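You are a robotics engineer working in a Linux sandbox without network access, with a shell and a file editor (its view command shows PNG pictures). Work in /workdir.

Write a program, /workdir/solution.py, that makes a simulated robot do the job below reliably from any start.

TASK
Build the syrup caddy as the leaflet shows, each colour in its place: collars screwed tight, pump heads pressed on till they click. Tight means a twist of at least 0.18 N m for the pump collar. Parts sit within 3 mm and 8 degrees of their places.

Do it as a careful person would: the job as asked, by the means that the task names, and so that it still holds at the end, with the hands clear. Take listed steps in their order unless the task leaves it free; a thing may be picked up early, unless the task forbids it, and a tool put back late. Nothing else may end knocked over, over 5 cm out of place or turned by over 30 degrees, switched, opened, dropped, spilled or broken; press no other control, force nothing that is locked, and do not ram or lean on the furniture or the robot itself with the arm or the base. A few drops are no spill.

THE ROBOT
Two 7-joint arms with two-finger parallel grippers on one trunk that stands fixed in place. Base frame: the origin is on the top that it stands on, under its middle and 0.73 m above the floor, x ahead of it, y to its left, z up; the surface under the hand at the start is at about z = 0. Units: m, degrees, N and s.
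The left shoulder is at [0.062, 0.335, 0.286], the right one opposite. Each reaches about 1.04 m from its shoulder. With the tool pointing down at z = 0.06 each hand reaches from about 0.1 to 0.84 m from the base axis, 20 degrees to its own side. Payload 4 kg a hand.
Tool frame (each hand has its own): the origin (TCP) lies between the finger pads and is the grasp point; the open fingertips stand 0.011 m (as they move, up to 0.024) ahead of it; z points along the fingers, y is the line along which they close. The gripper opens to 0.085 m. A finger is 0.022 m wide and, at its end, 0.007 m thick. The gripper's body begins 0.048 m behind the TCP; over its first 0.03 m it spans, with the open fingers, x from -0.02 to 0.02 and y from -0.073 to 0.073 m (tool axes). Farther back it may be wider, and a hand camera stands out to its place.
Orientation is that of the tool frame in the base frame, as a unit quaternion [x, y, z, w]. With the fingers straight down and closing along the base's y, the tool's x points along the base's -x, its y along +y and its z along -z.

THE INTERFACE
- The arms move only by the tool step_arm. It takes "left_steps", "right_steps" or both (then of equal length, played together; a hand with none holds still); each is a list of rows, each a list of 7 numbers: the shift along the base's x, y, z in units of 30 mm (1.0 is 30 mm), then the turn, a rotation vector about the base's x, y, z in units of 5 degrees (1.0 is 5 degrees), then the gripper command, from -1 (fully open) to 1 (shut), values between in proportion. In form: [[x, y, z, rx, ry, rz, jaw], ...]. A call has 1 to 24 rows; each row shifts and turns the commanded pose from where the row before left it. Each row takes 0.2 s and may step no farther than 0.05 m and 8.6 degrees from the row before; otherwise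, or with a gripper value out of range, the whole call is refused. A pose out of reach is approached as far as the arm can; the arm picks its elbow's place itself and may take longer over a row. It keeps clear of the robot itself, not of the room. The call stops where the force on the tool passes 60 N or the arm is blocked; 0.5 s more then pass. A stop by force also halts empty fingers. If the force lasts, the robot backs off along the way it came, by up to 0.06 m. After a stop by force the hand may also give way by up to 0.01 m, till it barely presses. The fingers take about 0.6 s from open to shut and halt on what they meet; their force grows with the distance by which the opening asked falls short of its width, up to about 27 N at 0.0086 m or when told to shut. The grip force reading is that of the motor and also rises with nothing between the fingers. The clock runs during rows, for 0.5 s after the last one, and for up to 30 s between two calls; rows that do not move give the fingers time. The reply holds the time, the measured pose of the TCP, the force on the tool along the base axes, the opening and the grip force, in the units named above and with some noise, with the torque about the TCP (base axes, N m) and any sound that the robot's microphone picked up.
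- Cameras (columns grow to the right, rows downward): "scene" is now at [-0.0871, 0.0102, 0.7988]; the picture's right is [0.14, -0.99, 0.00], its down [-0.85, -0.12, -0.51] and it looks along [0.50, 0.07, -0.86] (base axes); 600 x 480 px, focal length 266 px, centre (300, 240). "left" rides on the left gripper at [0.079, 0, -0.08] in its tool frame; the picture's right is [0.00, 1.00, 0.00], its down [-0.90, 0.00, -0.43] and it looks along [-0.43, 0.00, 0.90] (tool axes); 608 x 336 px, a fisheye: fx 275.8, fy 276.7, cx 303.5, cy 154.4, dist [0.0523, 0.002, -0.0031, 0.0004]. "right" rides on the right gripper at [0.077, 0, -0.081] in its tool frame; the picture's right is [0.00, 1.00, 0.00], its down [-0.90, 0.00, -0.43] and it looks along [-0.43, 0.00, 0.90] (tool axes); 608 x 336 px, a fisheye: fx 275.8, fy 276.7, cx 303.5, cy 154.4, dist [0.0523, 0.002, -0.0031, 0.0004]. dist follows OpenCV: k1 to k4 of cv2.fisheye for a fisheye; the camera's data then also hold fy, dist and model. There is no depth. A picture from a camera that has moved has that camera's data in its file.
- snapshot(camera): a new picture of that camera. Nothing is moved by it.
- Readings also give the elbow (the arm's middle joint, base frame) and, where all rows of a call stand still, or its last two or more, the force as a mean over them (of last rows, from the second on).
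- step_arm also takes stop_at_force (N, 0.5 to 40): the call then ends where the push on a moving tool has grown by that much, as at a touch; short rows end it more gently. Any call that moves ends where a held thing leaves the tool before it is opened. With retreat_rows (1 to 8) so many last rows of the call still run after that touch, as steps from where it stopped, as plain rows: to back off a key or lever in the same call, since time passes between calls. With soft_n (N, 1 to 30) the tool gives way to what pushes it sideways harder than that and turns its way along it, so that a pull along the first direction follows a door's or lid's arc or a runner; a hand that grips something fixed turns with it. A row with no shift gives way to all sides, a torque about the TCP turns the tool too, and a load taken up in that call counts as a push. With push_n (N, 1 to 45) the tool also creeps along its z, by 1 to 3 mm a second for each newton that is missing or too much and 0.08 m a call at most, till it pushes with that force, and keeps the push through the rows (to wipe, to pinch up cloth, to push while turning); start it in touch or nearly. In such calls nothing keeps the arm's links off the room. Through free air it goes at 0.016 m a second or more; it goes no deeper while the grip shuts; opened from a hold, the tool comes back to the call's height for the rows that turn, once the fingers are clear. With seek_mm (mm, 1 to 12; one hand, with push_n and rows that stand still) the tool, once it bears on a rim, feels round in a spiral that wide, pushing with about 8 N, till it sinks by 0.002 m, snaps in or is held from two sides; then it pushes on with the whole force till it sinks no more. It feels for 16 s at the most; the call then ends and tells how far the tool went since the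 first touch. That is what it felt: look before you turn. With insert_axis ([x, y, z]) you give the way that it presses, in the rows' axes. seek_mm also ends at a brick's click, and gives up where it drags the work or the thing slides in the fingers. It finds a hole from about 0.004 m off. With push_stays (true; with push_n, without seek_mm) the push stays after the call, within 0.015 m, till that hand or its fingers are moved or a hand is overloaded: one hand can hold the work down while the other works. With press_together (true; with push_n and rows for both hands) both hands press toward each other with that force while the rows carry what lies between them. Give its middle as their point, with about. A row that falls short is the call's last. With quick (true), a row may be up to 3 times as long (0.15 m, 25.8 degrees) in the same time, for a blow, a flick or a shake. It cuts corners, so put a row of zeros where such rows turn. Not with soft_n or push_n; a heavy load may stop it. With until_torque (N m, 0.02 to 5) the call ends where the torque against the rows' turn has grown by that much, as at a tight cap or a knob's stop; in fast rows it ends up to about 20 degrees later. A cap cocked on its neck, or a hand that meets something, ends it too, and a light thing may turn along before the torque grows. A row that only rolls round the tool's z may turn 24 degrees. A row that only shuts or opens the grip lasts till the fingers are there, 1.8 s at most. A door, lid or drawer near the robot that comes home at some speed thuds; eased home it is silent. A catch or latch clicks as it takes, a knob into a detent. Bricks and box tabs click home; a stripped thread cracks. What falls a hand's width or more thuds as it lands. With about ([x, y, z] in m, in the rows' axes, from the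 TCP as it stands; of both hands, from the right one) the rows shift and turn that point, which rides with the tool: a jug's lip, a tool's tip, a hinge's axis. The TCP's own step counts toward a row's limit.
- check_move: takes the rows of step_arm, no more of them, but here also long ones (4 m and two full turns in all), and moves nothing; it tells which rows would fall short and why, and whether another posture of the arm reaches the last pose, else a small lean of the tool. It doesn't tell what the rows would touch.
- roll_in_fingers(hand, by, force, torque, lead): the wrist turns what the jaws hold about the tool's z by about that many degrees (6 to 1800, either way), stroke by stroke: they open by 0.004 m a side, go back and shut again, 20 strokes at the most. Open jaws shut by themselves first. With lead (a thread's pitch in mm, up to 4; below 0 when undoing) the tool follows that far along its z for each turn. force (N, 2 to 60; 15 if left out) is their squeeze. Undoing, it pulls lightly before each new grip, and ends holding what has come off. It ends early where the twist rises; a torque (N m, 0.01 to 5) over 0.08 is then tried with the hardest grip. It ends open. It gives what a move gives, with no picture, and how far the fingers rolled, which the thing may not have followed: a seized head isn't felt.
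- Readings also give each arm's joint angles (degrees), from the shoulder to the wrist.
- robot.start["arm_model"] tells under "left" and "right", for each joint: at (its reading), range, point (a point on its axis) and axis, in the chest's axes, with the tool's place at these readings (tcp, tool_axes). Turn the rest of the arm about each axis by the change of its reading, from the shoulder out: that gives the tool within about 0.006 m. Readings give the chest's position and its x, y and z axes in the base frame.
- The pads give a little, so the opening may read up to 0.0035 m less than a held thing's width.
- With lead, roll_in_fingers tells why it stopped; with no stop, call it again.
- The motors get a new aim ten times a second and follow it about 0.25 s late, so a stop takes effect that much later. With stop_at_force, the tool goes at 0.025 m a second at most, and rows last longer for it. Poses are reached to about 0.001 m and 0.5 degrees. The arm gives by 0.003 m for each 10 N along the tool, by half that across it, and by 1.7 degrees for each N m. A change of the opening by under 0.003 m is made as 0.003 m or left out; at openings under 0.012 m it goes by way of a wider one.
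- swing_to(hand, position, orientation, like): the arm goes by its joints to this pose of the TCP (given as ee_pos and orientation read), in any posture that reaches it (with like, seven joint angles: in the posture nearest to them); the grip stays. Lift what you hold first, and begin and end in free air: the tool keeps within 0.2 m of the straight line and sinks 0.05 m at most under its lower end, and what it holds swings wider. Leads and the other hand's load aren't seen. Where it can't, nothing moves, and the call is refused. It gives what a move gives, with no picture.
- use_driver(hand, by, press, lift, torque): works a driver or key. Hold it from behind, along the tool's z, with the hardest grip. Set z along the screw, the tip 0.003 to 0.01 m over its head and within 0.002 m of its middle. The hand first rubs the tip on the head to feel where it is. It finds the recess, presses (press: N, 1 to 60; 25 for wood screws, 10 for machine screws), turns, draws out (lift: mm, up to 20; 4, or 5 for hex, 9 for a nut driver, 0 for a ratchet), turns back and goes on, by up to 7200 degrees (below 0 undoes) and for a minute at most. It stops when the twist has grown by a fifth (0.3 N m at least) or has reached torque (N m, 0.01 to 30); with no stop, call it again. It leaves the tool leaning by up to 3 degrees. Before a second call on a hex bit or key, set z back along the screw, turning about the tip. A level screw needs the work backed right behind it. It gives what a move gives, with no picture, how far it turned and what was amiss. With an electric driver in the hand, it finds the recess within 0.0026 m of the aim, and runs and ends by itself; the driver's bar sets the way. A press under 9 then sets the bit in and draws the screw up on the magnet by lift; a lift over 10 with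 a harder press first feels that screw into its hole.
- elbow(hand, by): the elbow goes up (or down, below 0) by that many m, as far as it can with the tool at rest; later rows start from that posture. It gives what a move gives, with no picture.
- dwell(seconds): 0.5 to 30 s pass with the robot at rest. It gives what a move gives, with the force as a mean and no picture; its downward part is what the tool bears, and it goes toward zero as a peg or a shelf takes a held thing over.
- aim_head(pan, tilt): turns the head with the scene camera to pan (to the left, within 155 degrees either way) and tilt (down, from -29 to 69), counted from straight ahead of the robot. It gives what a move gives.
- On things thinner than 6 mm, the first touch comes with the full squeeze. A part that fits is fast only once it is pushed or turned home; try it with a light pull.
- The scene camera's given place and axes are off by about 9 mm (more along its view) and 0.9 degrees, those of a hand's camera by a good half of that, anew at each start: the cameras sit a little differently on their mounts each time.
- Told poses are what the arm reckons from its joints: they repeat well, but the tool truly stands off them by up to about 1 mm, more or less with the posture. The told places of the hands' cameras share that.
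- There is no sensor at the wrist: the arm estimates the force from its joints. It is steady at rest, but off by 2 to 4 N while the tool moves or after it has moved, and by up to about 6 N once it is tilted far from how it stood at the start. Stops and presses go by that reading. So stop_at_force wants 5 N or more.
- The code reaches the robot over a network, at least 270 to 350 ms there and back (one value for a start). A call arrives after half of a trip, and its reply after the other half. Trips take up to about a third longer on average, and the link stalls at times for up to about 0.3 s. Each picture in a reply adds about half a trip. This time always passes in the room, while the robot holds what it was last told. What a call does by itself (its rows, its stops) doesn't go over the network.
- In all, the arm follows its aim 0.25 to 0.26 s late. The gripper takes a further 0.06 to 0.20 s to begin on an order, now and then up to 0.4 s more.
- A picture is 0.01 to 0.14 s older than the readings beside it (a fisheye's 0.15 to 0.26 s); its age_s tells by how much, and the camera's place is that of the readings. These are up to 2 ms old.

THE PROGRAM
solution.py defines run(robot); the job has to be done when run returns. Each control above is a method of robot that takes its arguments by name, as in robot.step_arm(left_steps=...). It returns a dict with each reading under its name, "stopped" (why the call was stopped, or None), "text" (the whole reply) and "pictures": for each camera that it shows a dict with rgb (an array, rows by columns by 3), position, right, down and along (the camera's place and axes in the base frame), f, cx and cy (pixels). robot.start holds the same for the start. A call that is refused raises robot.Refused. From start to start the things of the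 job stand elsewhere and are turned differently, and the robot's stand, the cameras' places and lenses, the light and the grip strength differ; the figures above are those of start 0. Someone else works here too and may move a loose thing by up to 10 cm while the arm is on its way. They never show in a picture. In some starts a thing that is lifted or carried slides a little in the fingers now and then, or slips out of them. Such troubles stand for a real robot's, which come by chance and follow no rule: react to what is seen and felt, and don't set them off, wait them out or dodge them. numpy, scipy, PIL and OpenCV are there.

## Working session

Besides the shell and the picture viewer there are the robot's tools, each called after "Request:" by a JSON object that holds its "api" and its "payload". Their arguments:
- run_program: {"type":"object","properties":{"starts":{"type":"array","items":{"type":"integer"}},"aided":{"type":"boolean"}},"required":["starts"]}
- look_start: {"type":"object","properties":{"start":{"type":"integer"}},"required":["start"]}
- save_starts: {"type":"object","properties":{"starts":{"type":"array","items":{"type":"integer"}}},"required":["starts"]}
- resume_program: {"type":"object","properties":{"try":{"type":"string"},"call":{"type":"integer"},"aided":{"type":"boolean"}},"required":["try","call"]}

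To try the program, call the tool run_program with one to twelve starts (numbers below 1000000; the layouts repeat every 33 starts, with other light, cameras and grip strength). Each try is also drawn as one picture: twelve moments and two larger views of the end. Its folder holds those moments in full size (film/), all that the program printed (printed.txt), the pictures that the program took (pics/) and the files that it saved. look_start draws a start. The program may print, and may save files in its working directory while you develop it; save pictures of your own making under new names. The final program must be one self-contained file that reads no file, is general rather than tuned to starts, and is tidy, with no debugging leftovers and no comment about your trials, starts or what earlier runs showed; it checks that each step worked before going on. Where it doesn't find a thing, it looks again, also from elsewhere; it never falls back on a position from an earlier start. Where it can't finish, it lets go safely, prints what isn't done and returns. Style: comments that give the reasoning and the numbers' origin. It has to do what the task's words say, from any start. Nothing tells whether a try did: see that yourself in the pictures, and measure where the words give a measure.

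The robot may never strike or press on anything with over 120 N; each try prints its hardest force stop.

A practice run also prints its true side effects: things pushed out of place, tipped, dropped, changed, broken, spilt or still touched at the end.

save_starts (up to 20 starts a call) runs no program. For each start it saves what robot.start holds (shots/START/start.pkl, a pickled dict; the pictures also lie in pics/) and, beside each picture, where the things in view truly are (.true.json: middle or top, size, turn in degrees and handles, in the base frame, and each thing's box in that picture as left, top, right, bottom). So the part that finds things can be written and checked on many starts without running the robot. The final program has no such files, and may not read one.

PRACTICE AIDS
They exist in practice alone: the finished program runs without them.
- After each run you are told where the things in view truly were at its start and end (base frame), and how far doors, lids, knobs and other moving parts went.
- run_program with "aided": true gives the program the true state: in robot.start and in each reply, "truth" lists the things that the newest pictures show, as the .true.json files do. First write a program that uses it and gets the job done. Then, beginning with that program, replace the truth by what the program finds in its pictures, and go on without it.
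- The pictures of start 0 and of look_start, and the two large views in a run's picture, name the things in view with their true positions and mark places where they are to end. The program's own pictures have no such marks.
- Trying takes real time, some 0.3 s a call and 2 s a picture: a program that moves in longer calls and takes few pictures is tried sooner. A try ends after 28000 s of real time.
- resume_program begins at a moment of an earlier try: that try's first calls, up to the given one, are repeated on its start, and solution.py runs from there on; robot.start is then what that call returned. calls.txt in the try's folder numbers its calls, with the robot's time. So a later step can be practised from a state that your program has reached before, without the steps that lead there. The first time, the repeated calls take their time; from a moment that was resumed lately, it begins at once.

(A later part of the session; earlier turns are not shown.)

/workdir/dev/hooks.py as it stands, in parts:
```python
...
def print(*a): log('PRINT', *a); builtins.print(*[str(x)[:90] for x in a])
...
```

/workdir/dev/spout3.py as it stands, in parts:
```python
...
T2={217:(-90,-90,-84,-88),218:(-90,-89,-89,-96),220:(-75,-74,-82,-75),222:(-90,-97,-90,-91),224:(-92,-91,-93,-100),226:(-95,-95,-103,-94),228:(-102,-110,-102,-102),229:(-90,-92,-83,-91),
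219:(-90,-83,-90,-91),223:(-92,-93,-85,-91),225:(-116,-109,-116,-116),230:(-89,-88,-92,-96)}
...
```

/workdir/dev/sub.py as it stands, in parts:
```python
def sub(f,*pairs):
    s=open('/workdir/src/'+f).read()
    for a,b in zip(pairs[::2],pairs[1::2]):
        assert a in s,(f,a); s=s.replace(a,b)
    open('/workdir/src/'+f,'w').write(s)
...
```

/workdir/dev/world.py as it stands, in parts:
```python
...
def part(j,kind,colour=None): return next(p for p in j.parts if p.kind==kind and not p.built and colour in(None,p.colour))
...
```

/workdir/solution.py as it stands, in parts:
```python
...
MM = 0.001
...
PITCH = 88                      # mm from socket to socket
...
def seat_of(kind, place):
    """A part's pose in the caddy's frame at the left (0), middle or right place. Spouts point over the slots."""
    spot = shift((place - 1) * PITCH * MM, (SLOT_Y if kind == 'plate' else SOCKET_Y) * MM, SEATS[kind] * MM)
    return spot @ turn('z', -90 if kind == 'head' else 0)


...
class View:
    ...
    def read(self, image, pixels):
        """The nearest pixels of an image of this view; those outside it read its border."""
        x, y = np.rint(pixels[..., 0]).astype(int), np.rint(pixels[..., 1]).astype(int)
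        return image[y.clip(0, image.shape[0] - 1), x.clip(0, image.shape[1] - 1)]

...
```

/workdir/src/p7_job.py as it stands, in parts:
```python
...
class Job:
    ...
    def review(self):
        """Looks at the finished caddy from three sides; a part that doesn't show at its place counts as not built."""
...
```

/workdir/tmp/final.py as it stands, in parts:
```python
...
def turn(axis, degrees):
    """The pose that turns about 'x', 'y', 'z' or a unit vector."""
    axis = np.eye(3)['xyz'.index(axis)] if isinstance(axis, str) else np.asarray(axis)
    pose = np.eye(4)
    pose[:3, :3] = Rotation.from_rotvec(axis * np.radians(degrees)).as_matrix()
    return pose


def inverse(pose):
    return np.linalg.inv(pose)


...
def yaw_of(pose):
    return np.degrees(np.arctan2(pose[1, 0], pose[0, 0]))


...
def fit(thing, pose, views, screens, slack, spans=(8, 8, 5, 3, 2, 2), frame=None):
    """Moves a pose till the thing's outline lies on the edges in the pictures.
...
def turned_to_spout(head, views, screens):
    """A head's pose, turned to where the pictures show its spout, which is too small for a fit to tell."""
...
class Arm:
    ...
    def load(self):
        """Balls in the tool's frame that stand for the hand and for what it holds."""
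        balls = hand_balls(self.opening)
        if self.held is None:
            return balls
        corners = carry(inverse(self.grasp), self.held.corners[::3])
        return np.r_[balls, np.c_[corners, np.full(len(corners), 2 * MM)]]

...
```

```bash
cd /workdir; cat src/p3_fit.py; cat dev/spout3.py; cat dev/spout2.py; cat dev/skew.py
```

```text
# --------------------------------------------------------------------------------- fitting outlines

def ramp(value, zero, one):
    return np.minimum(np.maximum((value - zero) / (one - zero), 0), 1)


def likeness(colour, rgb):
    """How well white-balanced pixels match a colour, from 0 to 1.

    Shade hardly changes the logarithms of red over green and of green over blue. Measured as (red, yellow):
    lime (-0.55, 1.0), mango (0.45, 1.2), ginger (1.1, 0.2), cloth (0.2, 0.9), boards (0.2, 0.35), top (0.2, 0.15).
    Highlights draw each of them toward (0, 0).
    """
    logs = np.log(rgb + 0.03)
    red, yellow = logs[..., 0] - logs[..., 1], logs[..., 1] - logs[..., 2]
    light = np.maximum(rgb[..., 0], rgb[..., 1])
    if colour == 'lime':
        return ramp(red, -0.08, -0.25) * ramp(yellow, 0.0, 0.2)
    if colour == 'mango':
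        shaded = ramp(red - 0.12 * yellow, 0.17, 0.27) * ramp(yellow, 0.45, 0.7) * ramp(yellow - red, 0.0, 0.2)
        shining = ramp(light, 1.15, 1.35) * ramp(red, 0.15, 0.25) * ramp(yellow - 0.4 * red, 0.0, 0.08)
        return np.maximum(shaded, shining)
    if colour == 'ginger':
        return ramp(red - 0.8 * yellow, 0.17, 0.35) * ramp(red, 0.22, 0.4)
    if colour == 'cloth':
        return ramp(yellow, 0.5, 0.7) * ramp(red - 0.12 * yellow, 0.22, 0.14) * ramp(red, -0.05, 0.05)
    if colour == 'board':
        return ramp(yellow - 0.5 * red, 0.12, 0.2) * ramp(yellow, 0.75, 0.6) * ramp(red, 0.03, 0.1)
    grey = ramp(red + yellow, 0.26, 0.12) * ramp(red - yellow, -0.4, -0.2)
    if colour == 'black':
        return ramp(light, 0.5, 0.33) * ramp(red + yellow, 0.45, 0.25) * ramp(red - yellow, -0.6, -0.3)
    if colour == 'white':
        return grey * ramp(light, 0.5, 0.62) * ramp(red + yellow, -0.2, -0.1)
    return grey


class Screens:
    """The boxes round some things' prisms, to tell what they hide."""

    def __init__(self, things, grow=0.0):
        boxes = [(thing.pose @ shift(*prism.middle), prism.half + grow) for thing in things for prism in thing.shape]
        self.poses = np.array([pose for pose, _ in boxes]).reshape(-1, 4, 4)
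        self.halves = np.array([half for _, half in boxes]).reshape(-1, 3)

    def hide(self, points, eye, behind=False):
        """Whether a box lies between the eye and each point; with `behind`, anywhere on that line of sight."""
        if not len(points) or not len(self.poses):
            return np.zeros(len(points), bool)
        # Only the boxes that reach into the cone from the eye to the points need testing.
        to_boxes, ahead = self.poses[:, :3, 3] - eye, unit(points.mean(0) - eye)
        widths = np.degrees(np.pi / 2 * norm(self.halves) / norm(to_boxes))
        near = angle_between(to_boxes, ahead) < widths + angle_between(points - eye, ahead).max()
        axes, halves = self.poses[near, :3, :3].transpose(2, 0, 1), self.halves[near].T[..., None]
        start, way = -np.sum(axes * to_boxes[near], -1, keepdims=True), axes @ (points - eye).T + 1e-12
        a, b = (-halves - start) / way, (halves - start) / way
        enter, leave = np.minimum(a, b).max(0), np.maximum(a, b).min(0)
        return ((enter < leave) & ((enter < 1) | behind) & (leave > 0)).any(0)


def outline(thing, pose, eye, spacing):
    """Points on the thing's edges as seen from the eye, `spacing` radians apart.

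    Returns the points, their outward normals and whether each lies on the outer outline.
    """
    ahead = unit(carry(pose, thing.middle) - eye)
    right = unit(cross(ahead, np.eye(3)[np.argmin(np.abs(ahead))]))
    axes = np.array([right, cross(ahead, right), ahead]).T
    rims = [rim for rim, way in RIMS.get(thing.kind, ())
            if pose[:3, :3] @ way @ unit(eye - carry(pose, rim.middle)) > 0.2]
    points, normals, hulls = [], [], []
    for prism in thing.shape + rims:
        corners = (carry(pose, prism.corners) - eye) @ axes
        flat = 1000 * corners[:, :2] / corners[:, 2:].clip(0.01)
        ring = corners[cv2.convexHull(flat.astype(np.float32), returnPoints=False)[:, 0]]
        after = np.concatenate([ring[1:], ring[:1]])
        hulls.append(unit(cross(after, ring)))
        run = np.append(0, np.cumsum(norm(unit(after) - unit(ring))))
        at = np.interp(np.arange(spacing / 2, run[-1], spacing), run, np.arange(len(run)))
        edge, part = at.astype(int), (at % 1)[:, None]
        points.append(ring[edge] * (1 - part) + after[edge] * part)
        normals.append(hulls[-1][edge])
    counts = [len(some) for some in points]
    on_rim = np.repeat(np.arange(len(points)) >= len(thing.shape), counts)
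    on_label = on_rim & np.repeat([prism.half[2] > 0 for prism in thing.shape + rims], counts)
    points, normals = np.concatenate(points), np.concatenate(normals)
    beside = unit(points) + 0.005 * normals
    outer = np.all([(sides @ beside.T).max(0) > 0 for sides in hulls[:len(thing.shape)]], 0)
    points = points @ axes.T + eye
    keep = outer != on_rim
    if thing.kind == 'caddy':
        # Walls and mouths are darker than the faces that look up, so all normals are to point from dark to light.
        owner, height = np.repeat(np.arange(len(counts)), counts), carry(inverse(pose), points)[:, 2]
        tops = np.array([prism.corners[-1, 2] for prism in thing.shape + rims])
        keep, on_label = on_rim | ((owner > 0) & (height < tops[owner] - MM)), owner == len(thing.shape)
        outer[:] = False
    if thing.kind in ('caddy', 'pump'):     # only these hide some of their own inner edges
        keep[keep & ~outer] = ~Screens([thing.placed(pose)], -0.8 * MM).hide(points[keep & ~outer], eye)
    normals[on_label] *= -1                 # the colour ends at a label just as at the outline
    return points[keep], normals[keep] @ axes.T, (outer | on_label)[keep]


def find_edges(colour, view, points, normals, outer, span):
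    """Along each normal, within `span` pixels: how many pixels off the edge is, how distinct, and whether in view."""
    step = 1.0 if span > 3 else 0.5
    offsets = np.arange(-span - 3, span + 3.01, step)
    pixels = view.project(points)
    across = view.project(points + normals * (norm(points - view.eye) / view.focal[0])[:, None]) - pixels
    rgb = view.colours(pixels[:, None] + offsets[:, None] * across[:, None])

    def at(values, by):
        return values[:, int((3 + by) / step):][:, :int(2 * span / step) + 1]

    match = likeness('grey' if colour == 'white' else colour, rgb)      # white is grey in the shade
    inside, outside = (at(match, -1.5) + at(match, -3)) / 2, (at(match, 2) + at(match, 3)) / 2
    change = at(rgb, 1) - at(rgb, -1)
    contrast = norm(change) / (norm(at(rgb, 0)) + 0.1)
    if colour in COLOURS:
        # Faces seen at a grazing angle are washed out, so an edge counts a little even without the colour inside it.
        fading = 0.2 * (span > 3) * (at(match, -1) - at(match, 1)).clip(0)
        strength = (0.3 + 0.7 * inside) * (1 - outside) * (contrast + fading)
    elif colour == 'black':
        strength = (0.8 * inside + 0.2) * contrast * (change.sum(-1) > 0)
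    else:
        strength = (inside + 0.05) * np.sqrt(contrast) * (0.65 - 0.3 * outside)
    strength = np.where(outer[:, None], strength, contrast * (0.3 + 0.7 * np.maximum(inside, outside)))
    if colour == 'metal':
        strength = (0.3 + 0.7 * outside) * contrast * (change.sum(-1) > 0)
    offsets = at(offsets[None], 0)[0]
    best = offsets[np.argmax(strength * np.exp(-0.5 * (offsets / span) ** 2), 1)]
    near = np.abs(offsets - best[:, None]) <= 1.01
    peak = (strength * near).max(1)
    weights = near * (strength - 0.6 * peak[:, None]).clip(0) + 1e-9
    seen = view.read(view.clear, pixels - 2 * across) & view.read(view.clear, pixels + 2 * across)
    return weights @ offsets / weights.sum(1), ramp(peak, 0.05, 0.22), seen > 0


def fit(thing, pose, views, screens, slack, spans=(8, 8, 5, 3, 2, 2), frame=None):
    """Moves a pose till the thing's outline lies on the edges in the pictures.

    `slack` holds how far it is likely to be off: three shifts in mm and three turns in degrees, along the
    axes of `frame` (the base's if left out). `spans` are the pixels searched to each side, round by round.
    Returns the pose and the share of the outline that was found. A thing in plain view gives 0.5 to 0.8, one
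    that is half hidden or shaded about 0.3, and chance up to 0.2: the limits on shares below follow from that.
    The share is 0 if too little of the thing would be in view to tell.
    """
    axes = np.eye(3) if frame is None else frame[:3, :3]
    scale = np.r_[np.multiply(slack[:3], MM), np.radians(slack[3:])]
    pose, so_far, share = pose.copy(), np.zeros(6), 0.0
    for span in spans:
        centre, rows, unseen = carry(pose, thing.middle), [], 0
        for view in views:
            spacing = np.clip(thing.reach / norm(centre - view.eye) / 14, 0.006, 0.02) * (2 if span > 3 else 1)
            points, normals, outer = outline(thing, pose, view.eye, spacing)
            offsets, distinct, seen = find_edges(thing.colour, view, points, normals, outer, span)
            seen &= ~screens.hide(points, view.eye) & (outer | (span <= 5) | (thing.kind == 'caddy'))
            slope = np.c_[normals @ axes, cross(points - centre, normals) @ axes] * scale
            rows.append(np.c_[slope * (view.focal[0] / norm(points - view.eye))[:, None], offsets, distinct][seen])
            unseen += np.sum(~seen)
        rows = np.concatenate(rows or [np.zeros((0, 8))])
        if len(rows) < 8:
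            return pose, 0.0
        slopes, offsets, distinct = rows[:, :6], rows[:, 6], rows[:, 7]
        step = np.zeros(6)
        for noise in (span, span / 2, span / 4):
            # Neighbouring points err alike, so each counts as a fifth of a measurement.
            weights = distinct / (1 + ((offsets - slopes @ step) / noise) ** 2) ** 2 / noise ** 2 / 5
            step = np.linalg.solve((slopes.T * weights) @ slopes + np.eye(6), (slopes.T * weights) @ offsets - so_far)
        so_far += step
        found = distinct / (1 + (offsets - slopes @ step) ** 2)
        share = found.sum() / (len(rows) + 0.15 * unseen)
        if thing.kind == 'caddy':
            # Its long edges still match after a push along them, so the short ones have to match too.
            short = (unit(slopes[:, :3] / scale[:3]) @ pose[:3, 0]) ** 2
            share = min(share, found @ short / short.sum())
        spin = Rotation.from_rotvec(axes @ (step * scale)[3:]).as_matrix()
        pose[:3, :3] = spin @ pose[:3, :3]
        pose[:3, 3] = spin @ (pose[:3, 3] - centre) + centre + axes @ (step * scale)[:3]
    return pose, share


def search(thing, pose, view, screens, slack, frame=None, tries=16):
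    """As fit, for one close picture. Edges lie near each other there, so it also tries poses round the best so far."""
    axes = np.eye(3) if frame is None else frame[:3, :3]
    best = fit(thing, pose, [view], screens, slack, (12, 8, 5, 5, 3, 2), frame)
    for k, figures in enumerate(np.random.default_rng(0).normal(size=(tries, 6)) * slack):
        start, figures = (pose, figures) if k < tries / 2 else (best[0], figures / 3)
        centre, spin = carry(start, thing.middle), axes @ figures[3:]
        start = shift(*centre + axes @ figures[:3] * MM) @ turn(unit(spin), norm(spin)) @ shift(*-centre) @ start
        spans = (12, 8, 5, 5, 3, 2) if k < tries / 2 else (5, 5, 3, 2)
        best = max(best, fit(thing, start, [view], screens, slack, spans, frame), key=lambda found: found[1])
    return best


def turned_to_spout(head, views, screens):
    """A head's pose, turned to where the pictures show its spout, which is too small for a fit to tell."""
    turns = np.arange(-180, 180, 4)
    poses = np.array([head.pose @ turn('z', by) for by in turns])
    # Five points along the spout have to show the colour, and those beside it should not.
    # One that is hidden, or in line with the head's own body, tells nothing.
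    probes = carry(poses, grid(np.linspace(19, 36, 5), [-9, -3, 0, 3, 9], [17]).reshape(-1, 3) * MM)
    body = Screens([Thing('head', pose=head.pose, shape=head.shape[:3])], -MM)
    total, count = 0.06, 0.1
    for view in views:
        pixels = view.project(probes)
        hidden = screens.hide(probes.reshape(-1, 3), view.eye) | body.hide(probes.reshape(-1, 3), view.eye, True)
        shown = view.read(view.clear, pixels) * ~hidden.reshape(len(turns), -1)
        total, count = total + shown * likeness(head.colour, view.colours(pixels)), count + shown
    match = (total / count).reshape(-1, 5, 5)
    along = np.maximum(match[..., 2], 0.7 * match[..., 1:4].max(-1))  # a highlight may leave only its edges coloured
    scores = np.sort(along)[:, :2].mean(1) - 0.4 * match[..., ::4].mean((1, 2)) - np.abs(turns) / 2000
    best = scores.argmax()
    return poses[best] if abs(turns[best]) > 4 and scores[best] > scores[turns == 0] + 0.35 else head.pose


def lettering_up(pose, views, screens):
    """A plate's pose, or the same turned over if the pictures show its lettering in the lower half."""
    strokes = np.zeros(2)
    for view in views:
        side = np.sign(pose[:3, 1] @ (view.eye - pose[:3, 3]))
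        points = carry(pose, grid(np.arange(-16, 17), [2 * side], [8, 11, 14, 22, 25, 28])[:, 0] * MM)
        pixels = view.project(points)
        shown = view.read(view.clear, pixels) * ~screens.hide(points.reshape(-1, 3), view.eye).reshape(-1, 6)
        # Pale strokes make steps along a line, which a highlight doesn't. They count where both halves show.
        steps = np.abs(np.diff(view.colours(pixels)[..., 2], axis=0)) * shown[1:] * shown[1:, ::-1]
        strokes += steps.reshape(-1, 2, 3).sum((0, 2))
    return pose @ shift(z=36 * MM) @ turn('y', 180) if strokes[0] > strokes[1] + 1 else pose


@functools.cache
def skin_of(kind):
    """160 points spread evenly over a kind's surface, and their normals, as long as the area that each stands for."""
    part = Thing(kind, pose=shift())
    cell = part.reach / 30
    points = part.middle + cell * grid(*[np.arange(-30, 31)] * 3).reshape(-1, 3)
    points = points[np.abs(part.distance(points)) < cell / 2]
    chosen, gaps = [], np.full(len(points), np.inf)
    while len(chosen) < 160:
        chosen.append(points[gaps.argmax()])
        gaps = np.minimum(gaps, norm(points - chosen[-1]))
    chosen = np.array(chosen)
    normals = unit(part.distance(chosen[:, None] + cell * np.eye(3))
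                   - part.distance(chosen[:, None] - cell * np.eye(3)))
    return chosen, normals * len(points) * cell ** 2 / len(chosen)


class Patches:
    """The patches of a part's colour that some views show round a spot. They rate many poses at once, edges aside."""

    def __init__(self, part, spot, views, screens, alike):
        self.part, self.cell, self.sheets = part, part.reach / 20, []
        for view in views:
            frame = shift(*view.eye) @ inverse(resting(spot - view.eye))
            across = np.arange(-44, 45) * self.cell
            points = carry(frame, grid(across, across, [norm(spot - view.eye)]).reshape(-1, 3))
            pixels = view.project(points)
            match, clear = view.read(view.mask(part.colour), pixels) / 255, view.read(view.clear, pixels)
            # The colour tells nothing where a known thing has it too, and its lack little where the part may be hidden.
            pro = clear * match * ~alike.hide(points, view.eye, True)
            contra = clear * (1 - match) * (1 - 0.8 * screens.hide(points, view.eye))
            self.sheets.append((inverse(frame), norm(spot - view.eye), np.stack([pro, contra], 1).reshape(89, 89, 2)))

    def overlap(self, poses, blur=0.5):
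        """For each pose, the area that its silhouettes and the patches have in common, over that of both together."""
        points, normals = skin_of(self.part.kind)
        common, both = np.zeros(len(poses)), 1e-9
        for frame, distance, sheet in self.sheets:
            seen = frame @ poses
            local = carry(seen, points)
            cells = np.rint(local[..., :2] * (distance / self.cell / local[..., 2:]) + 44).astype(int).clip(0, 88)
            areas = np.maximum(-np.sum((normals @ seen[:, :3, :3].swapaxes(1, 2)) * local, -1) / distance, 0)
            blurred = cv2.GaussianBlur(sheet, (0, 0), blur)
            pro, contra = np.einsum('ijk,ij->ki', blurred[cells[..., 0], cells[..., 1]], areas)
            common, both = common + pro, both + contra + sheet[..., 0].sum() * self.cell ** 2
        return common / both

    def likeliest(self, spot, floor):
        """The poses that overlap best, the best first: random ones are bred in ever smaller steps."""
        part, random = self.part, np.random.default_rng(0)
        poses = np.tile(shift(*spot), (1, 1, 1))
        for number, size in enumerate((1, 0.4, 0.3, 0.25, 0.2, 0.15, 0.12, 0.09, 0.06, 0.04, 0.03)):
            brood = np.repeat(poses[:, None], 20 if number else 2400, 1)
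            steps = size * random.normal(size=(*brood.shape[:2], 6)) * (np.arange(brood.shape[1]) > 0)[:, None]
            brood[..., :3, 3] += 0.4 * part.reach * steps[..., :3]
            turns = Rotation.from_rotvec((1 if number else 2) * steps[..., 3:].reshape(-1, 3)).as_matrix()
            brood[..., :3, :3] = turns.reshape(*steps.shape[:2], 3, 3) @ brood[..., :3, :3]
            feet = brood.reshape(-1, 4, 4) @ shift(*-part.middle)
            sunk = (floor - carry(feet, skin_of(part.kind)[0][:30])[..., 2].min(1)).clip(0)
            scores = (self.overlap(feet, 0.5 + 6 * min(size, 0.5)) - 30 * sunk).reshape(brood.shape[:2])
            if number:
                brood, scores = brood[np.arange(len(brood)), scores.argmax(1)], scores.max(1)
            poses = brood.reshape(-1, 4, 4)[np.argsort(-scores.ravel())[:48 - 4 * number]]
        return poses @ shift(*-part.middle)
from spout import *
T2={217:(-90,-90,-84,-88),218:(-90,-89,-89,-96),220:(-75,-74,-82,-75),222:(-90,-97,-90,-91),224:(-92,-91,-93,-100),226:(-95,-95,-103,-94),228:(-102,-110,-102,-102),229:(-90,-92,-83,-91),
219:(-90,-83,-90,-91),223:(-92,-93,-85,-91),225:(-116,-109,-116,-116),230:(-89,-88,-92,-96)}
def prep2(n):
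    f=f'/workdir/tmp/rev_{n}.pkl'
    if os.path.exists(f): return pickle.load(open(f,'rb'))
    run=f'044_start{n}'; D=load(run); L=open(f'/workdir/runs/{run}/log.txt').read().split('\n')
    i=next(i for i,l in enumerate(L) if 'REVIEW' in l); last=int([l for l in L[:i] if l.strip()][-1].split()[1])
    j,D=job_at(run,len(D['cks'])-1,9999); w=j.world; V=D['V']; V=V[-5:-2] if n in(219,223,225,230) else V[-3:]
    for p in j.parts:
        p.pose=w.caddy.pose@(seat_of(p.kind,round(p.seat[0,3]/PITCH/MM)+1))
    out=(w.things,j.parts,w.caddy,V); pickle.dump(out,open(f,'wb')); return out
def cases():
    for n,t in {**T,**T2}.items():
        things,parts,caddy,V=(prep if n in T else prep2)(n); w=World(); w.things=things
        for k,p in enumerate([p for p in parts if p.kind=='head']):
            yield n,p,V,w.screens(p),(t[1+k]-90-yaw_of(p.pose)+180)%360-180
if __name__=='__main__':
    turns=np.arange(-14,15,2); R=[]
    for n,p,V,S,tr in cases():
        A=[];B=[]; spout=Thing('spout',p.colour,shape=p.shape[3:])
        for v in V:
            A.append([fit(p,p.pose@turn('z',b),[v],S,(3,3,1,1,1,.1),(5,3,2,2))[1] for b in turns])
            body=Thing('head',p.colour,shape=p.shape[:3]); q,_=fit(body,p.pose,[v],S,(3,3,1,.1,.1,.1),(5,3,2,2))
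            B.append([fit(spout,q@turn('z',b),[v],S,(.3,.3,.3,.1,.1,.1),(2,))[1] for b in turns])
        R.append((n,p.colour,tr,np.array(A),np.array(B)))
    pickle.dump(R,open('/workdir/tmp/spR.pkl','wb'))
    for k in(3,4):
        e=[]
        for r in R:
            s=r[k].sum(0); w=(s-np.percentile(s,70)).clip(0); e.append(w@turns/w.sum()-r[2])
        e=np.array(e); print(k,'sd',e.std().round(2),[(r[0],r[1],round(r[2]),round(x,1)) for r,x in zip(R,e) if abs(x)>2])
from spout import *
from world import _R as _R0
for n in T:
    things,parts,caddy,V=prep(n); r=_R0(); r.start=pickle.load(open('/workdir/shots/%d/start.pkl'%(n%33),'rb')); j=Job(r); w=j.world
    w.things,w.caddy,j.parts=things,caddy,parts; w.views=[]; j.look_at=lambda s:w.views.extend(V)
    for p in parts: p.built=True
    j.review()
    print(n,[str(p) for p in parts if not p.built],[round((yaw_of(p.pose)-T[n][1+k]+90+180)%360-180,1) for k,p in enumerate(p for p in parts if p.kind=='head')])

# ---- one head is put on 7 degrees off, so that the review has to mend it (development only) ----
_start = int(os.getcwd().split('start')[-1]); _kept = {}
_lr = Job.learn_room
def learn_room(self):
    _lr(self); head = [p for p in self.parts if p.kind == 'head'][_start % 3]
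    _kept[head] = head.seat; head.seat = head.seat @ turn('z', 7 if _start % 2 else -7)
Job.learn_room = learn_room
_rv = Job.review
def review(self):
    for head, seat in _kept.items():
        head.seat = seat; head.pose = self.world.caddy.pose @ seat
    _rv(self); log('REVIEW', [(str(p), P(p.pose), p.built) for p in self.parts if p.kind == 'head'])
Job.review = review
```

```bash
cd /workdir; diff tmp/src_v9/p7_job.py src/p7_job.py; for f in p0_geometry p1_things p2_view p3_fit p4_world p5_arm p6_plan; do diff -q tmp/src_v9/$f.py src/$f.py; done; cat dev/spout.py | head -40
```

```text
551a552,555
>     def is_turned(self, head):
>         """Whether the spout points amiss: 8 degrees are allowed, of which 3 are kept for the pictures' error."""
>         return apart(head.pose, self.world.caddy.pose @ head.seat)[1] > 5
> 
622c626
<         if part.kind == 'head' and apart(part.pose, self.world.caddy.pose @ part.seat)[1] > 5:
---
>         if part.kind == 'head' and self.is_turned(part):
635,636c639,641
<                 share = max(fit(part, part.pose, [view], world.screens(part), (3, 3, 1, 1, 1, 3), (5, 3, 2, 2))[1]
<                             for view in views)
---
>                 screens = world.screens(part)
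>                 poses, shares = zip(*(fit(part, part.pose, [view], screens, (3, 3, 1, 1, 1, 8), (5, 3, 2, 2))
>                                       for view in views))
639c644
<                 if share < 0.15 or part.colour in COLOURS and overlap < 0.04:
---
>                 if max(shares) < 0.15 or part.colour in COLOURS and overlap < 0.04:
642,643c647,650
<                     part.pose = turned_to_spout(part, views, world.screens(part))
<                     part.built = apart(part.pose, world.caddy.pose @ part.seat)[1] < 7
---
>                     # The middle one of the three fits has the spout's direction to about 2 degrees.
>                     part.pose = part.pose @ turn('z', np.median([yaw_of(inverse(part.pose) @ pose) for pose in poses]))
>                     part.pose = turned_to_spout(part, views, screens)
>                     part.built = not self.is_turned(part)
from raw import *
from multiprocessing import Pool
# true (caddy yaw, head yaw lime, mango, ginger) at the end of run 043
T={203:(-91,-91,-91,-91),204:(-98,-99,-99,-97),206:(-88,-87,-88,-89),207:(-92,-90,-93,-92),208:(-80,-79,-80,-79),209:(-92,-92,-91,-93),
211:(-89,-89,-88,-90),212:(-92,-92,-91,-92),213:(-87,-87,-88,-87),214:(-100,-107,-99,-100),215:(-90,-88,-89,-90),216:(-89,-91,-90,-88)}
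def prep(n):
    f=f'/workdir/tmp/rev_{n}.pkl'
    if os.path.exists(f): return pickle.load(open(f,'rb'))
    j,V=raw_job(f'043_start{n}'); w=j.world
    for p in j.parts:
        p.pose=w.caddy.pose@p.seat
        if p not in w.things: w.things.append(p)
    out=(w.things,j.parts,w.caddy,V[-3:]); pickle.dump(out,open(f,'wb')); return out
def one(n):
    things,parts,caddy,V=prep(n); w=World(); w.things=things; s=f'{n} caddy {yaw_of(caddy.pose)-T[n][0]:.1f} '
    for k,p in enumerate([p for p in parts if p.kind=='head']):
        tr=T[n][1+k]-90; s+=f'\n   {p.colour} off {T[n][1+k]-T[n][0]}: '
        for v in V:
            r=[fit(p,p.pose@turn('z',b),[v],w.screens(p),(3,3,1,1,1,8),(5,3,2,2)) for b in(0,-8,8)]
            s+=' | '+' '.join(f'{(yaw_of(q)-tr+180)%360-180:5.1f}({sh:.2f})' for q,sh in r)
    return s
if __name__=='__main__':
    with Pool(6) as P_: print('\n'.join(P_.map(one,T)))
```

```bash
cd /workdir/dev; cat > /tmp/e1.py <<'EOF'
from sub import *
sub('p7_job.py', '''                poses, shares = zip(*(fit(part, part.pose, [view], screens, (3, 3, 1, 1, 1, 8), (5, 3, 2, 2))
                                      for view in views))
''', '''                share = max(fit(part, part.pose, [view], screens, (3, 3, 1, 1, 1, 3), (5, 3, 2, 2))[1]
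                            for view in views)
''', 'if max(shares) < 0.15 or', 'if share < 0.15 or',
'''                    # The middle one of the three fits has the spout's direction to about 2 degrees.
                    part.pose = part.pose @ turn('z', np.median([yaw_of(inverse(part.pose) @ pose) for pose in poses]))
                    part.pose = turned_to_spout(part, views, screens)
''', '''                    part.pose = turned_to_spout(part, views, screens)
                    part.pose = trimmed_to_spout(part, views, screens)
''')
sub('p3_fit.py', '''def lettering_up(''', '''def trimmed_to_spout(head, views, screens):
    """The same for the last few degrees: the middle of those turns at which most of the head's outline is found.

    With three views from different sides this is good to about a degree.
    """
    turns = np.arange(-14, 15, 2)
    shares = np.array([sum(fit(head, head.pose @ turn('z', by), [view], screens, (3, 3, 1, 1, 1, 0.1), (5, 3, 2, 2))[1]
                           for view in views) for by in turns])
    weights = (shares - np.percentile(shares, 70)).clip(0)
    return head.pose @ turn('z', weights @ turns / (weights.sum() + 1e-9))


def lettering_up(''')
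EOF
python3 - < /tmp/e1.py; cd ..; cat src/p*.py > tmp/final.py; python3 tmp/lint.py | grep -v "unused local"; awk 'length>120' src/p*.py; cd dev
cat > spout4.py <<'EOF'
from spout3 import *
def one(n):
    from world import _R as _R0
    t={**T,**T2}[n]
    things,parts,caddy,V=(prep if n in T else prep2)(n); r=_R0(); r.start=pickle.load(open('/workdir/shots/%d/start.pkl'%(n%33),'rb')); j=Job(r); w=j.world
    w.things,w.caddy,j.parts=things,caddy,parts; w.views=[]; j.look_at=lambda s:w.views.extend(V)
    for p in parts: p.built=True
    j.review()
    return n,[str(p) for p in parts if not p.built],[x-t[0] for x in t[1:]],[round(float((yaw_of(p.pose)-t[1+k]+90+180)%360-180),1) for k,p in enumerate(p for p in parts if p.kind=='head')]
if __name__=='__main__':
    with Pool(6) as P_:
        for r in P_.map(one,list({**T,**T2})): print(*r)
EOF
time python3 spout4.py
```

```text
unused globals {'run'}
unused def __post_init__
unused def __str__
["SOCKET_Y, SLOT_Y = 16, -40      # mm from the caddy's middle; x runs to the right as seen from the slots", "SYMMETRY = {'bottle': 4, 'pump': 24, 'collar': 24, 'head': 1, 'plate': 2}   # round parts are tried every 15 degrees", "HOLDERS = {'pump': 'tube', 'plate': 'stand'}    # what these parts stand in at the start", "        # Patches of colour hardly tell a part's ends apart, but its edges do: so it is also tried end for end.", '        self.planner.failed.append(tool)        # should the plate stay here, it is tried another way']
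203 [] [0, 0, 0] [-0.8, -0.3, -0.7]
204 [] [-1, -1, 1] [0.5, 0.2, 1.0]
206 [] [1, 0, -1] [3.4, 0.3, 0.1]
207 [] [2, -1, 0] [0.3, 0.3, 0.1]
208 [] [1, 0, 1] [-0.4, 1.1, -0.6]
209 [] [0, 1, -1] [-0.2, -0.1, -0.5]
211 [] [0, 1, -1] [-2.2, 0.1, 1.2]
212 [] [0, 1, 0] [-0.5, -1.0, 0.0]
213 [] [0, -1, 0] [0.0, -0.3, 0.0]
214 ['lime head'] [-7, 1, 0] [0.5, 0.8, -0.2]
215 [] [2, 1, 0] [-0.8, 0.6, -0.5]
216 [] [-2, -1, 1] [0.6, -0.9, 0.1]
217 [] [0, 6, 2] [-0.9, -0.7, -0.2]
218 [] [1, 1, -6] [-0.2, -0.0, 0.4]
220 [] [1, -7, 0] [0.6, -1.0, -0.6]
222 [] [-7, 0, -1] [-0.3, 0.5, 1.8]
224 [] [1, -1, -8] [-0.6, 0.4, 0.5]
226 [] [0, -8, 1] [-0.9, 0.6, -1.0]
228 ['lime head'] [-8, 0, 0] [1.4, 1.2, -0.9]
229 [] [-2, 7, -1] [-0.6, 0.2, 0.3]
219 ['lime head'] [7, 0, -1] [-0.8, 1.0, 0.3]
223 ['mango head'] [-1, 7, 1] [-0.1, 1.9, 1.0]
225 ['lime head'] [7, 0, 0] [0.9, -1.1, -0.1]
230 ['ginger head'] [1, -3, -7] [-1.7, -0.3, -0.7]
real	1m16.026s
user	2m14.565s
sys	0m11.533s
```

```bash
cd /workdir/dev; python3 - <<'EOF'
s=open('spout4.py').read()
s=s.replace("    for p in parts: p.built=True\n","    for p in parts: p.built=True; p.seat=seat_of(p.kind,round(p.seat[0,3]/PITCH/MM)+1)\n").replace("list({**T,**T2})","list(T2)")
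open('spout4.py','w').write(s)
EOF
python3 spout4.py; cd ..; cp -r src tmp/src_v10; cat src/p*.py > solution.py; cp solution.py tmp/final_v10.py; python3 -c "import ast;ast.parse(open('solution.py').read())"
```

```text
217 ['mango head'] [0, 6, 2] [-0.9, -0.7, -0.2]
218 ['ginger head'] [1, 1, -6] [-0.2, -0.0, 0.4]
220 ['mango head'] [1, -7, 0] [0.6, -1.0, -0.6]
222 ['lime head'] [-7, 0, -1] [-0.3, 0.5, 1.8]
224 ['ginger head'] [1, -1, -8] [-0.6, 0.4, 0.5]
226 ['mango head'] [0, -8, 1] [-0.9, 0.6, -1.0]
228 ['lime head'] [-8, 0, 0] [1.4, 1.2, -0.9]
229 ['mango head'] [-2, 7, -1] [-0.6, 0.2, 0.3]
219 ['lime head'] [7, 0, -1] [-0.8, 1.0, 0.3]
223 ['mango head'] [-1, 7, 1] [-0.1, 1.9, 1.0]
225 ['lime head'] [7, 0, 0] [0.9, -1.1, -0.1]
230 ['ginger head'] [1, -3, -7] [-1.7, -0.3, -0.7]
```

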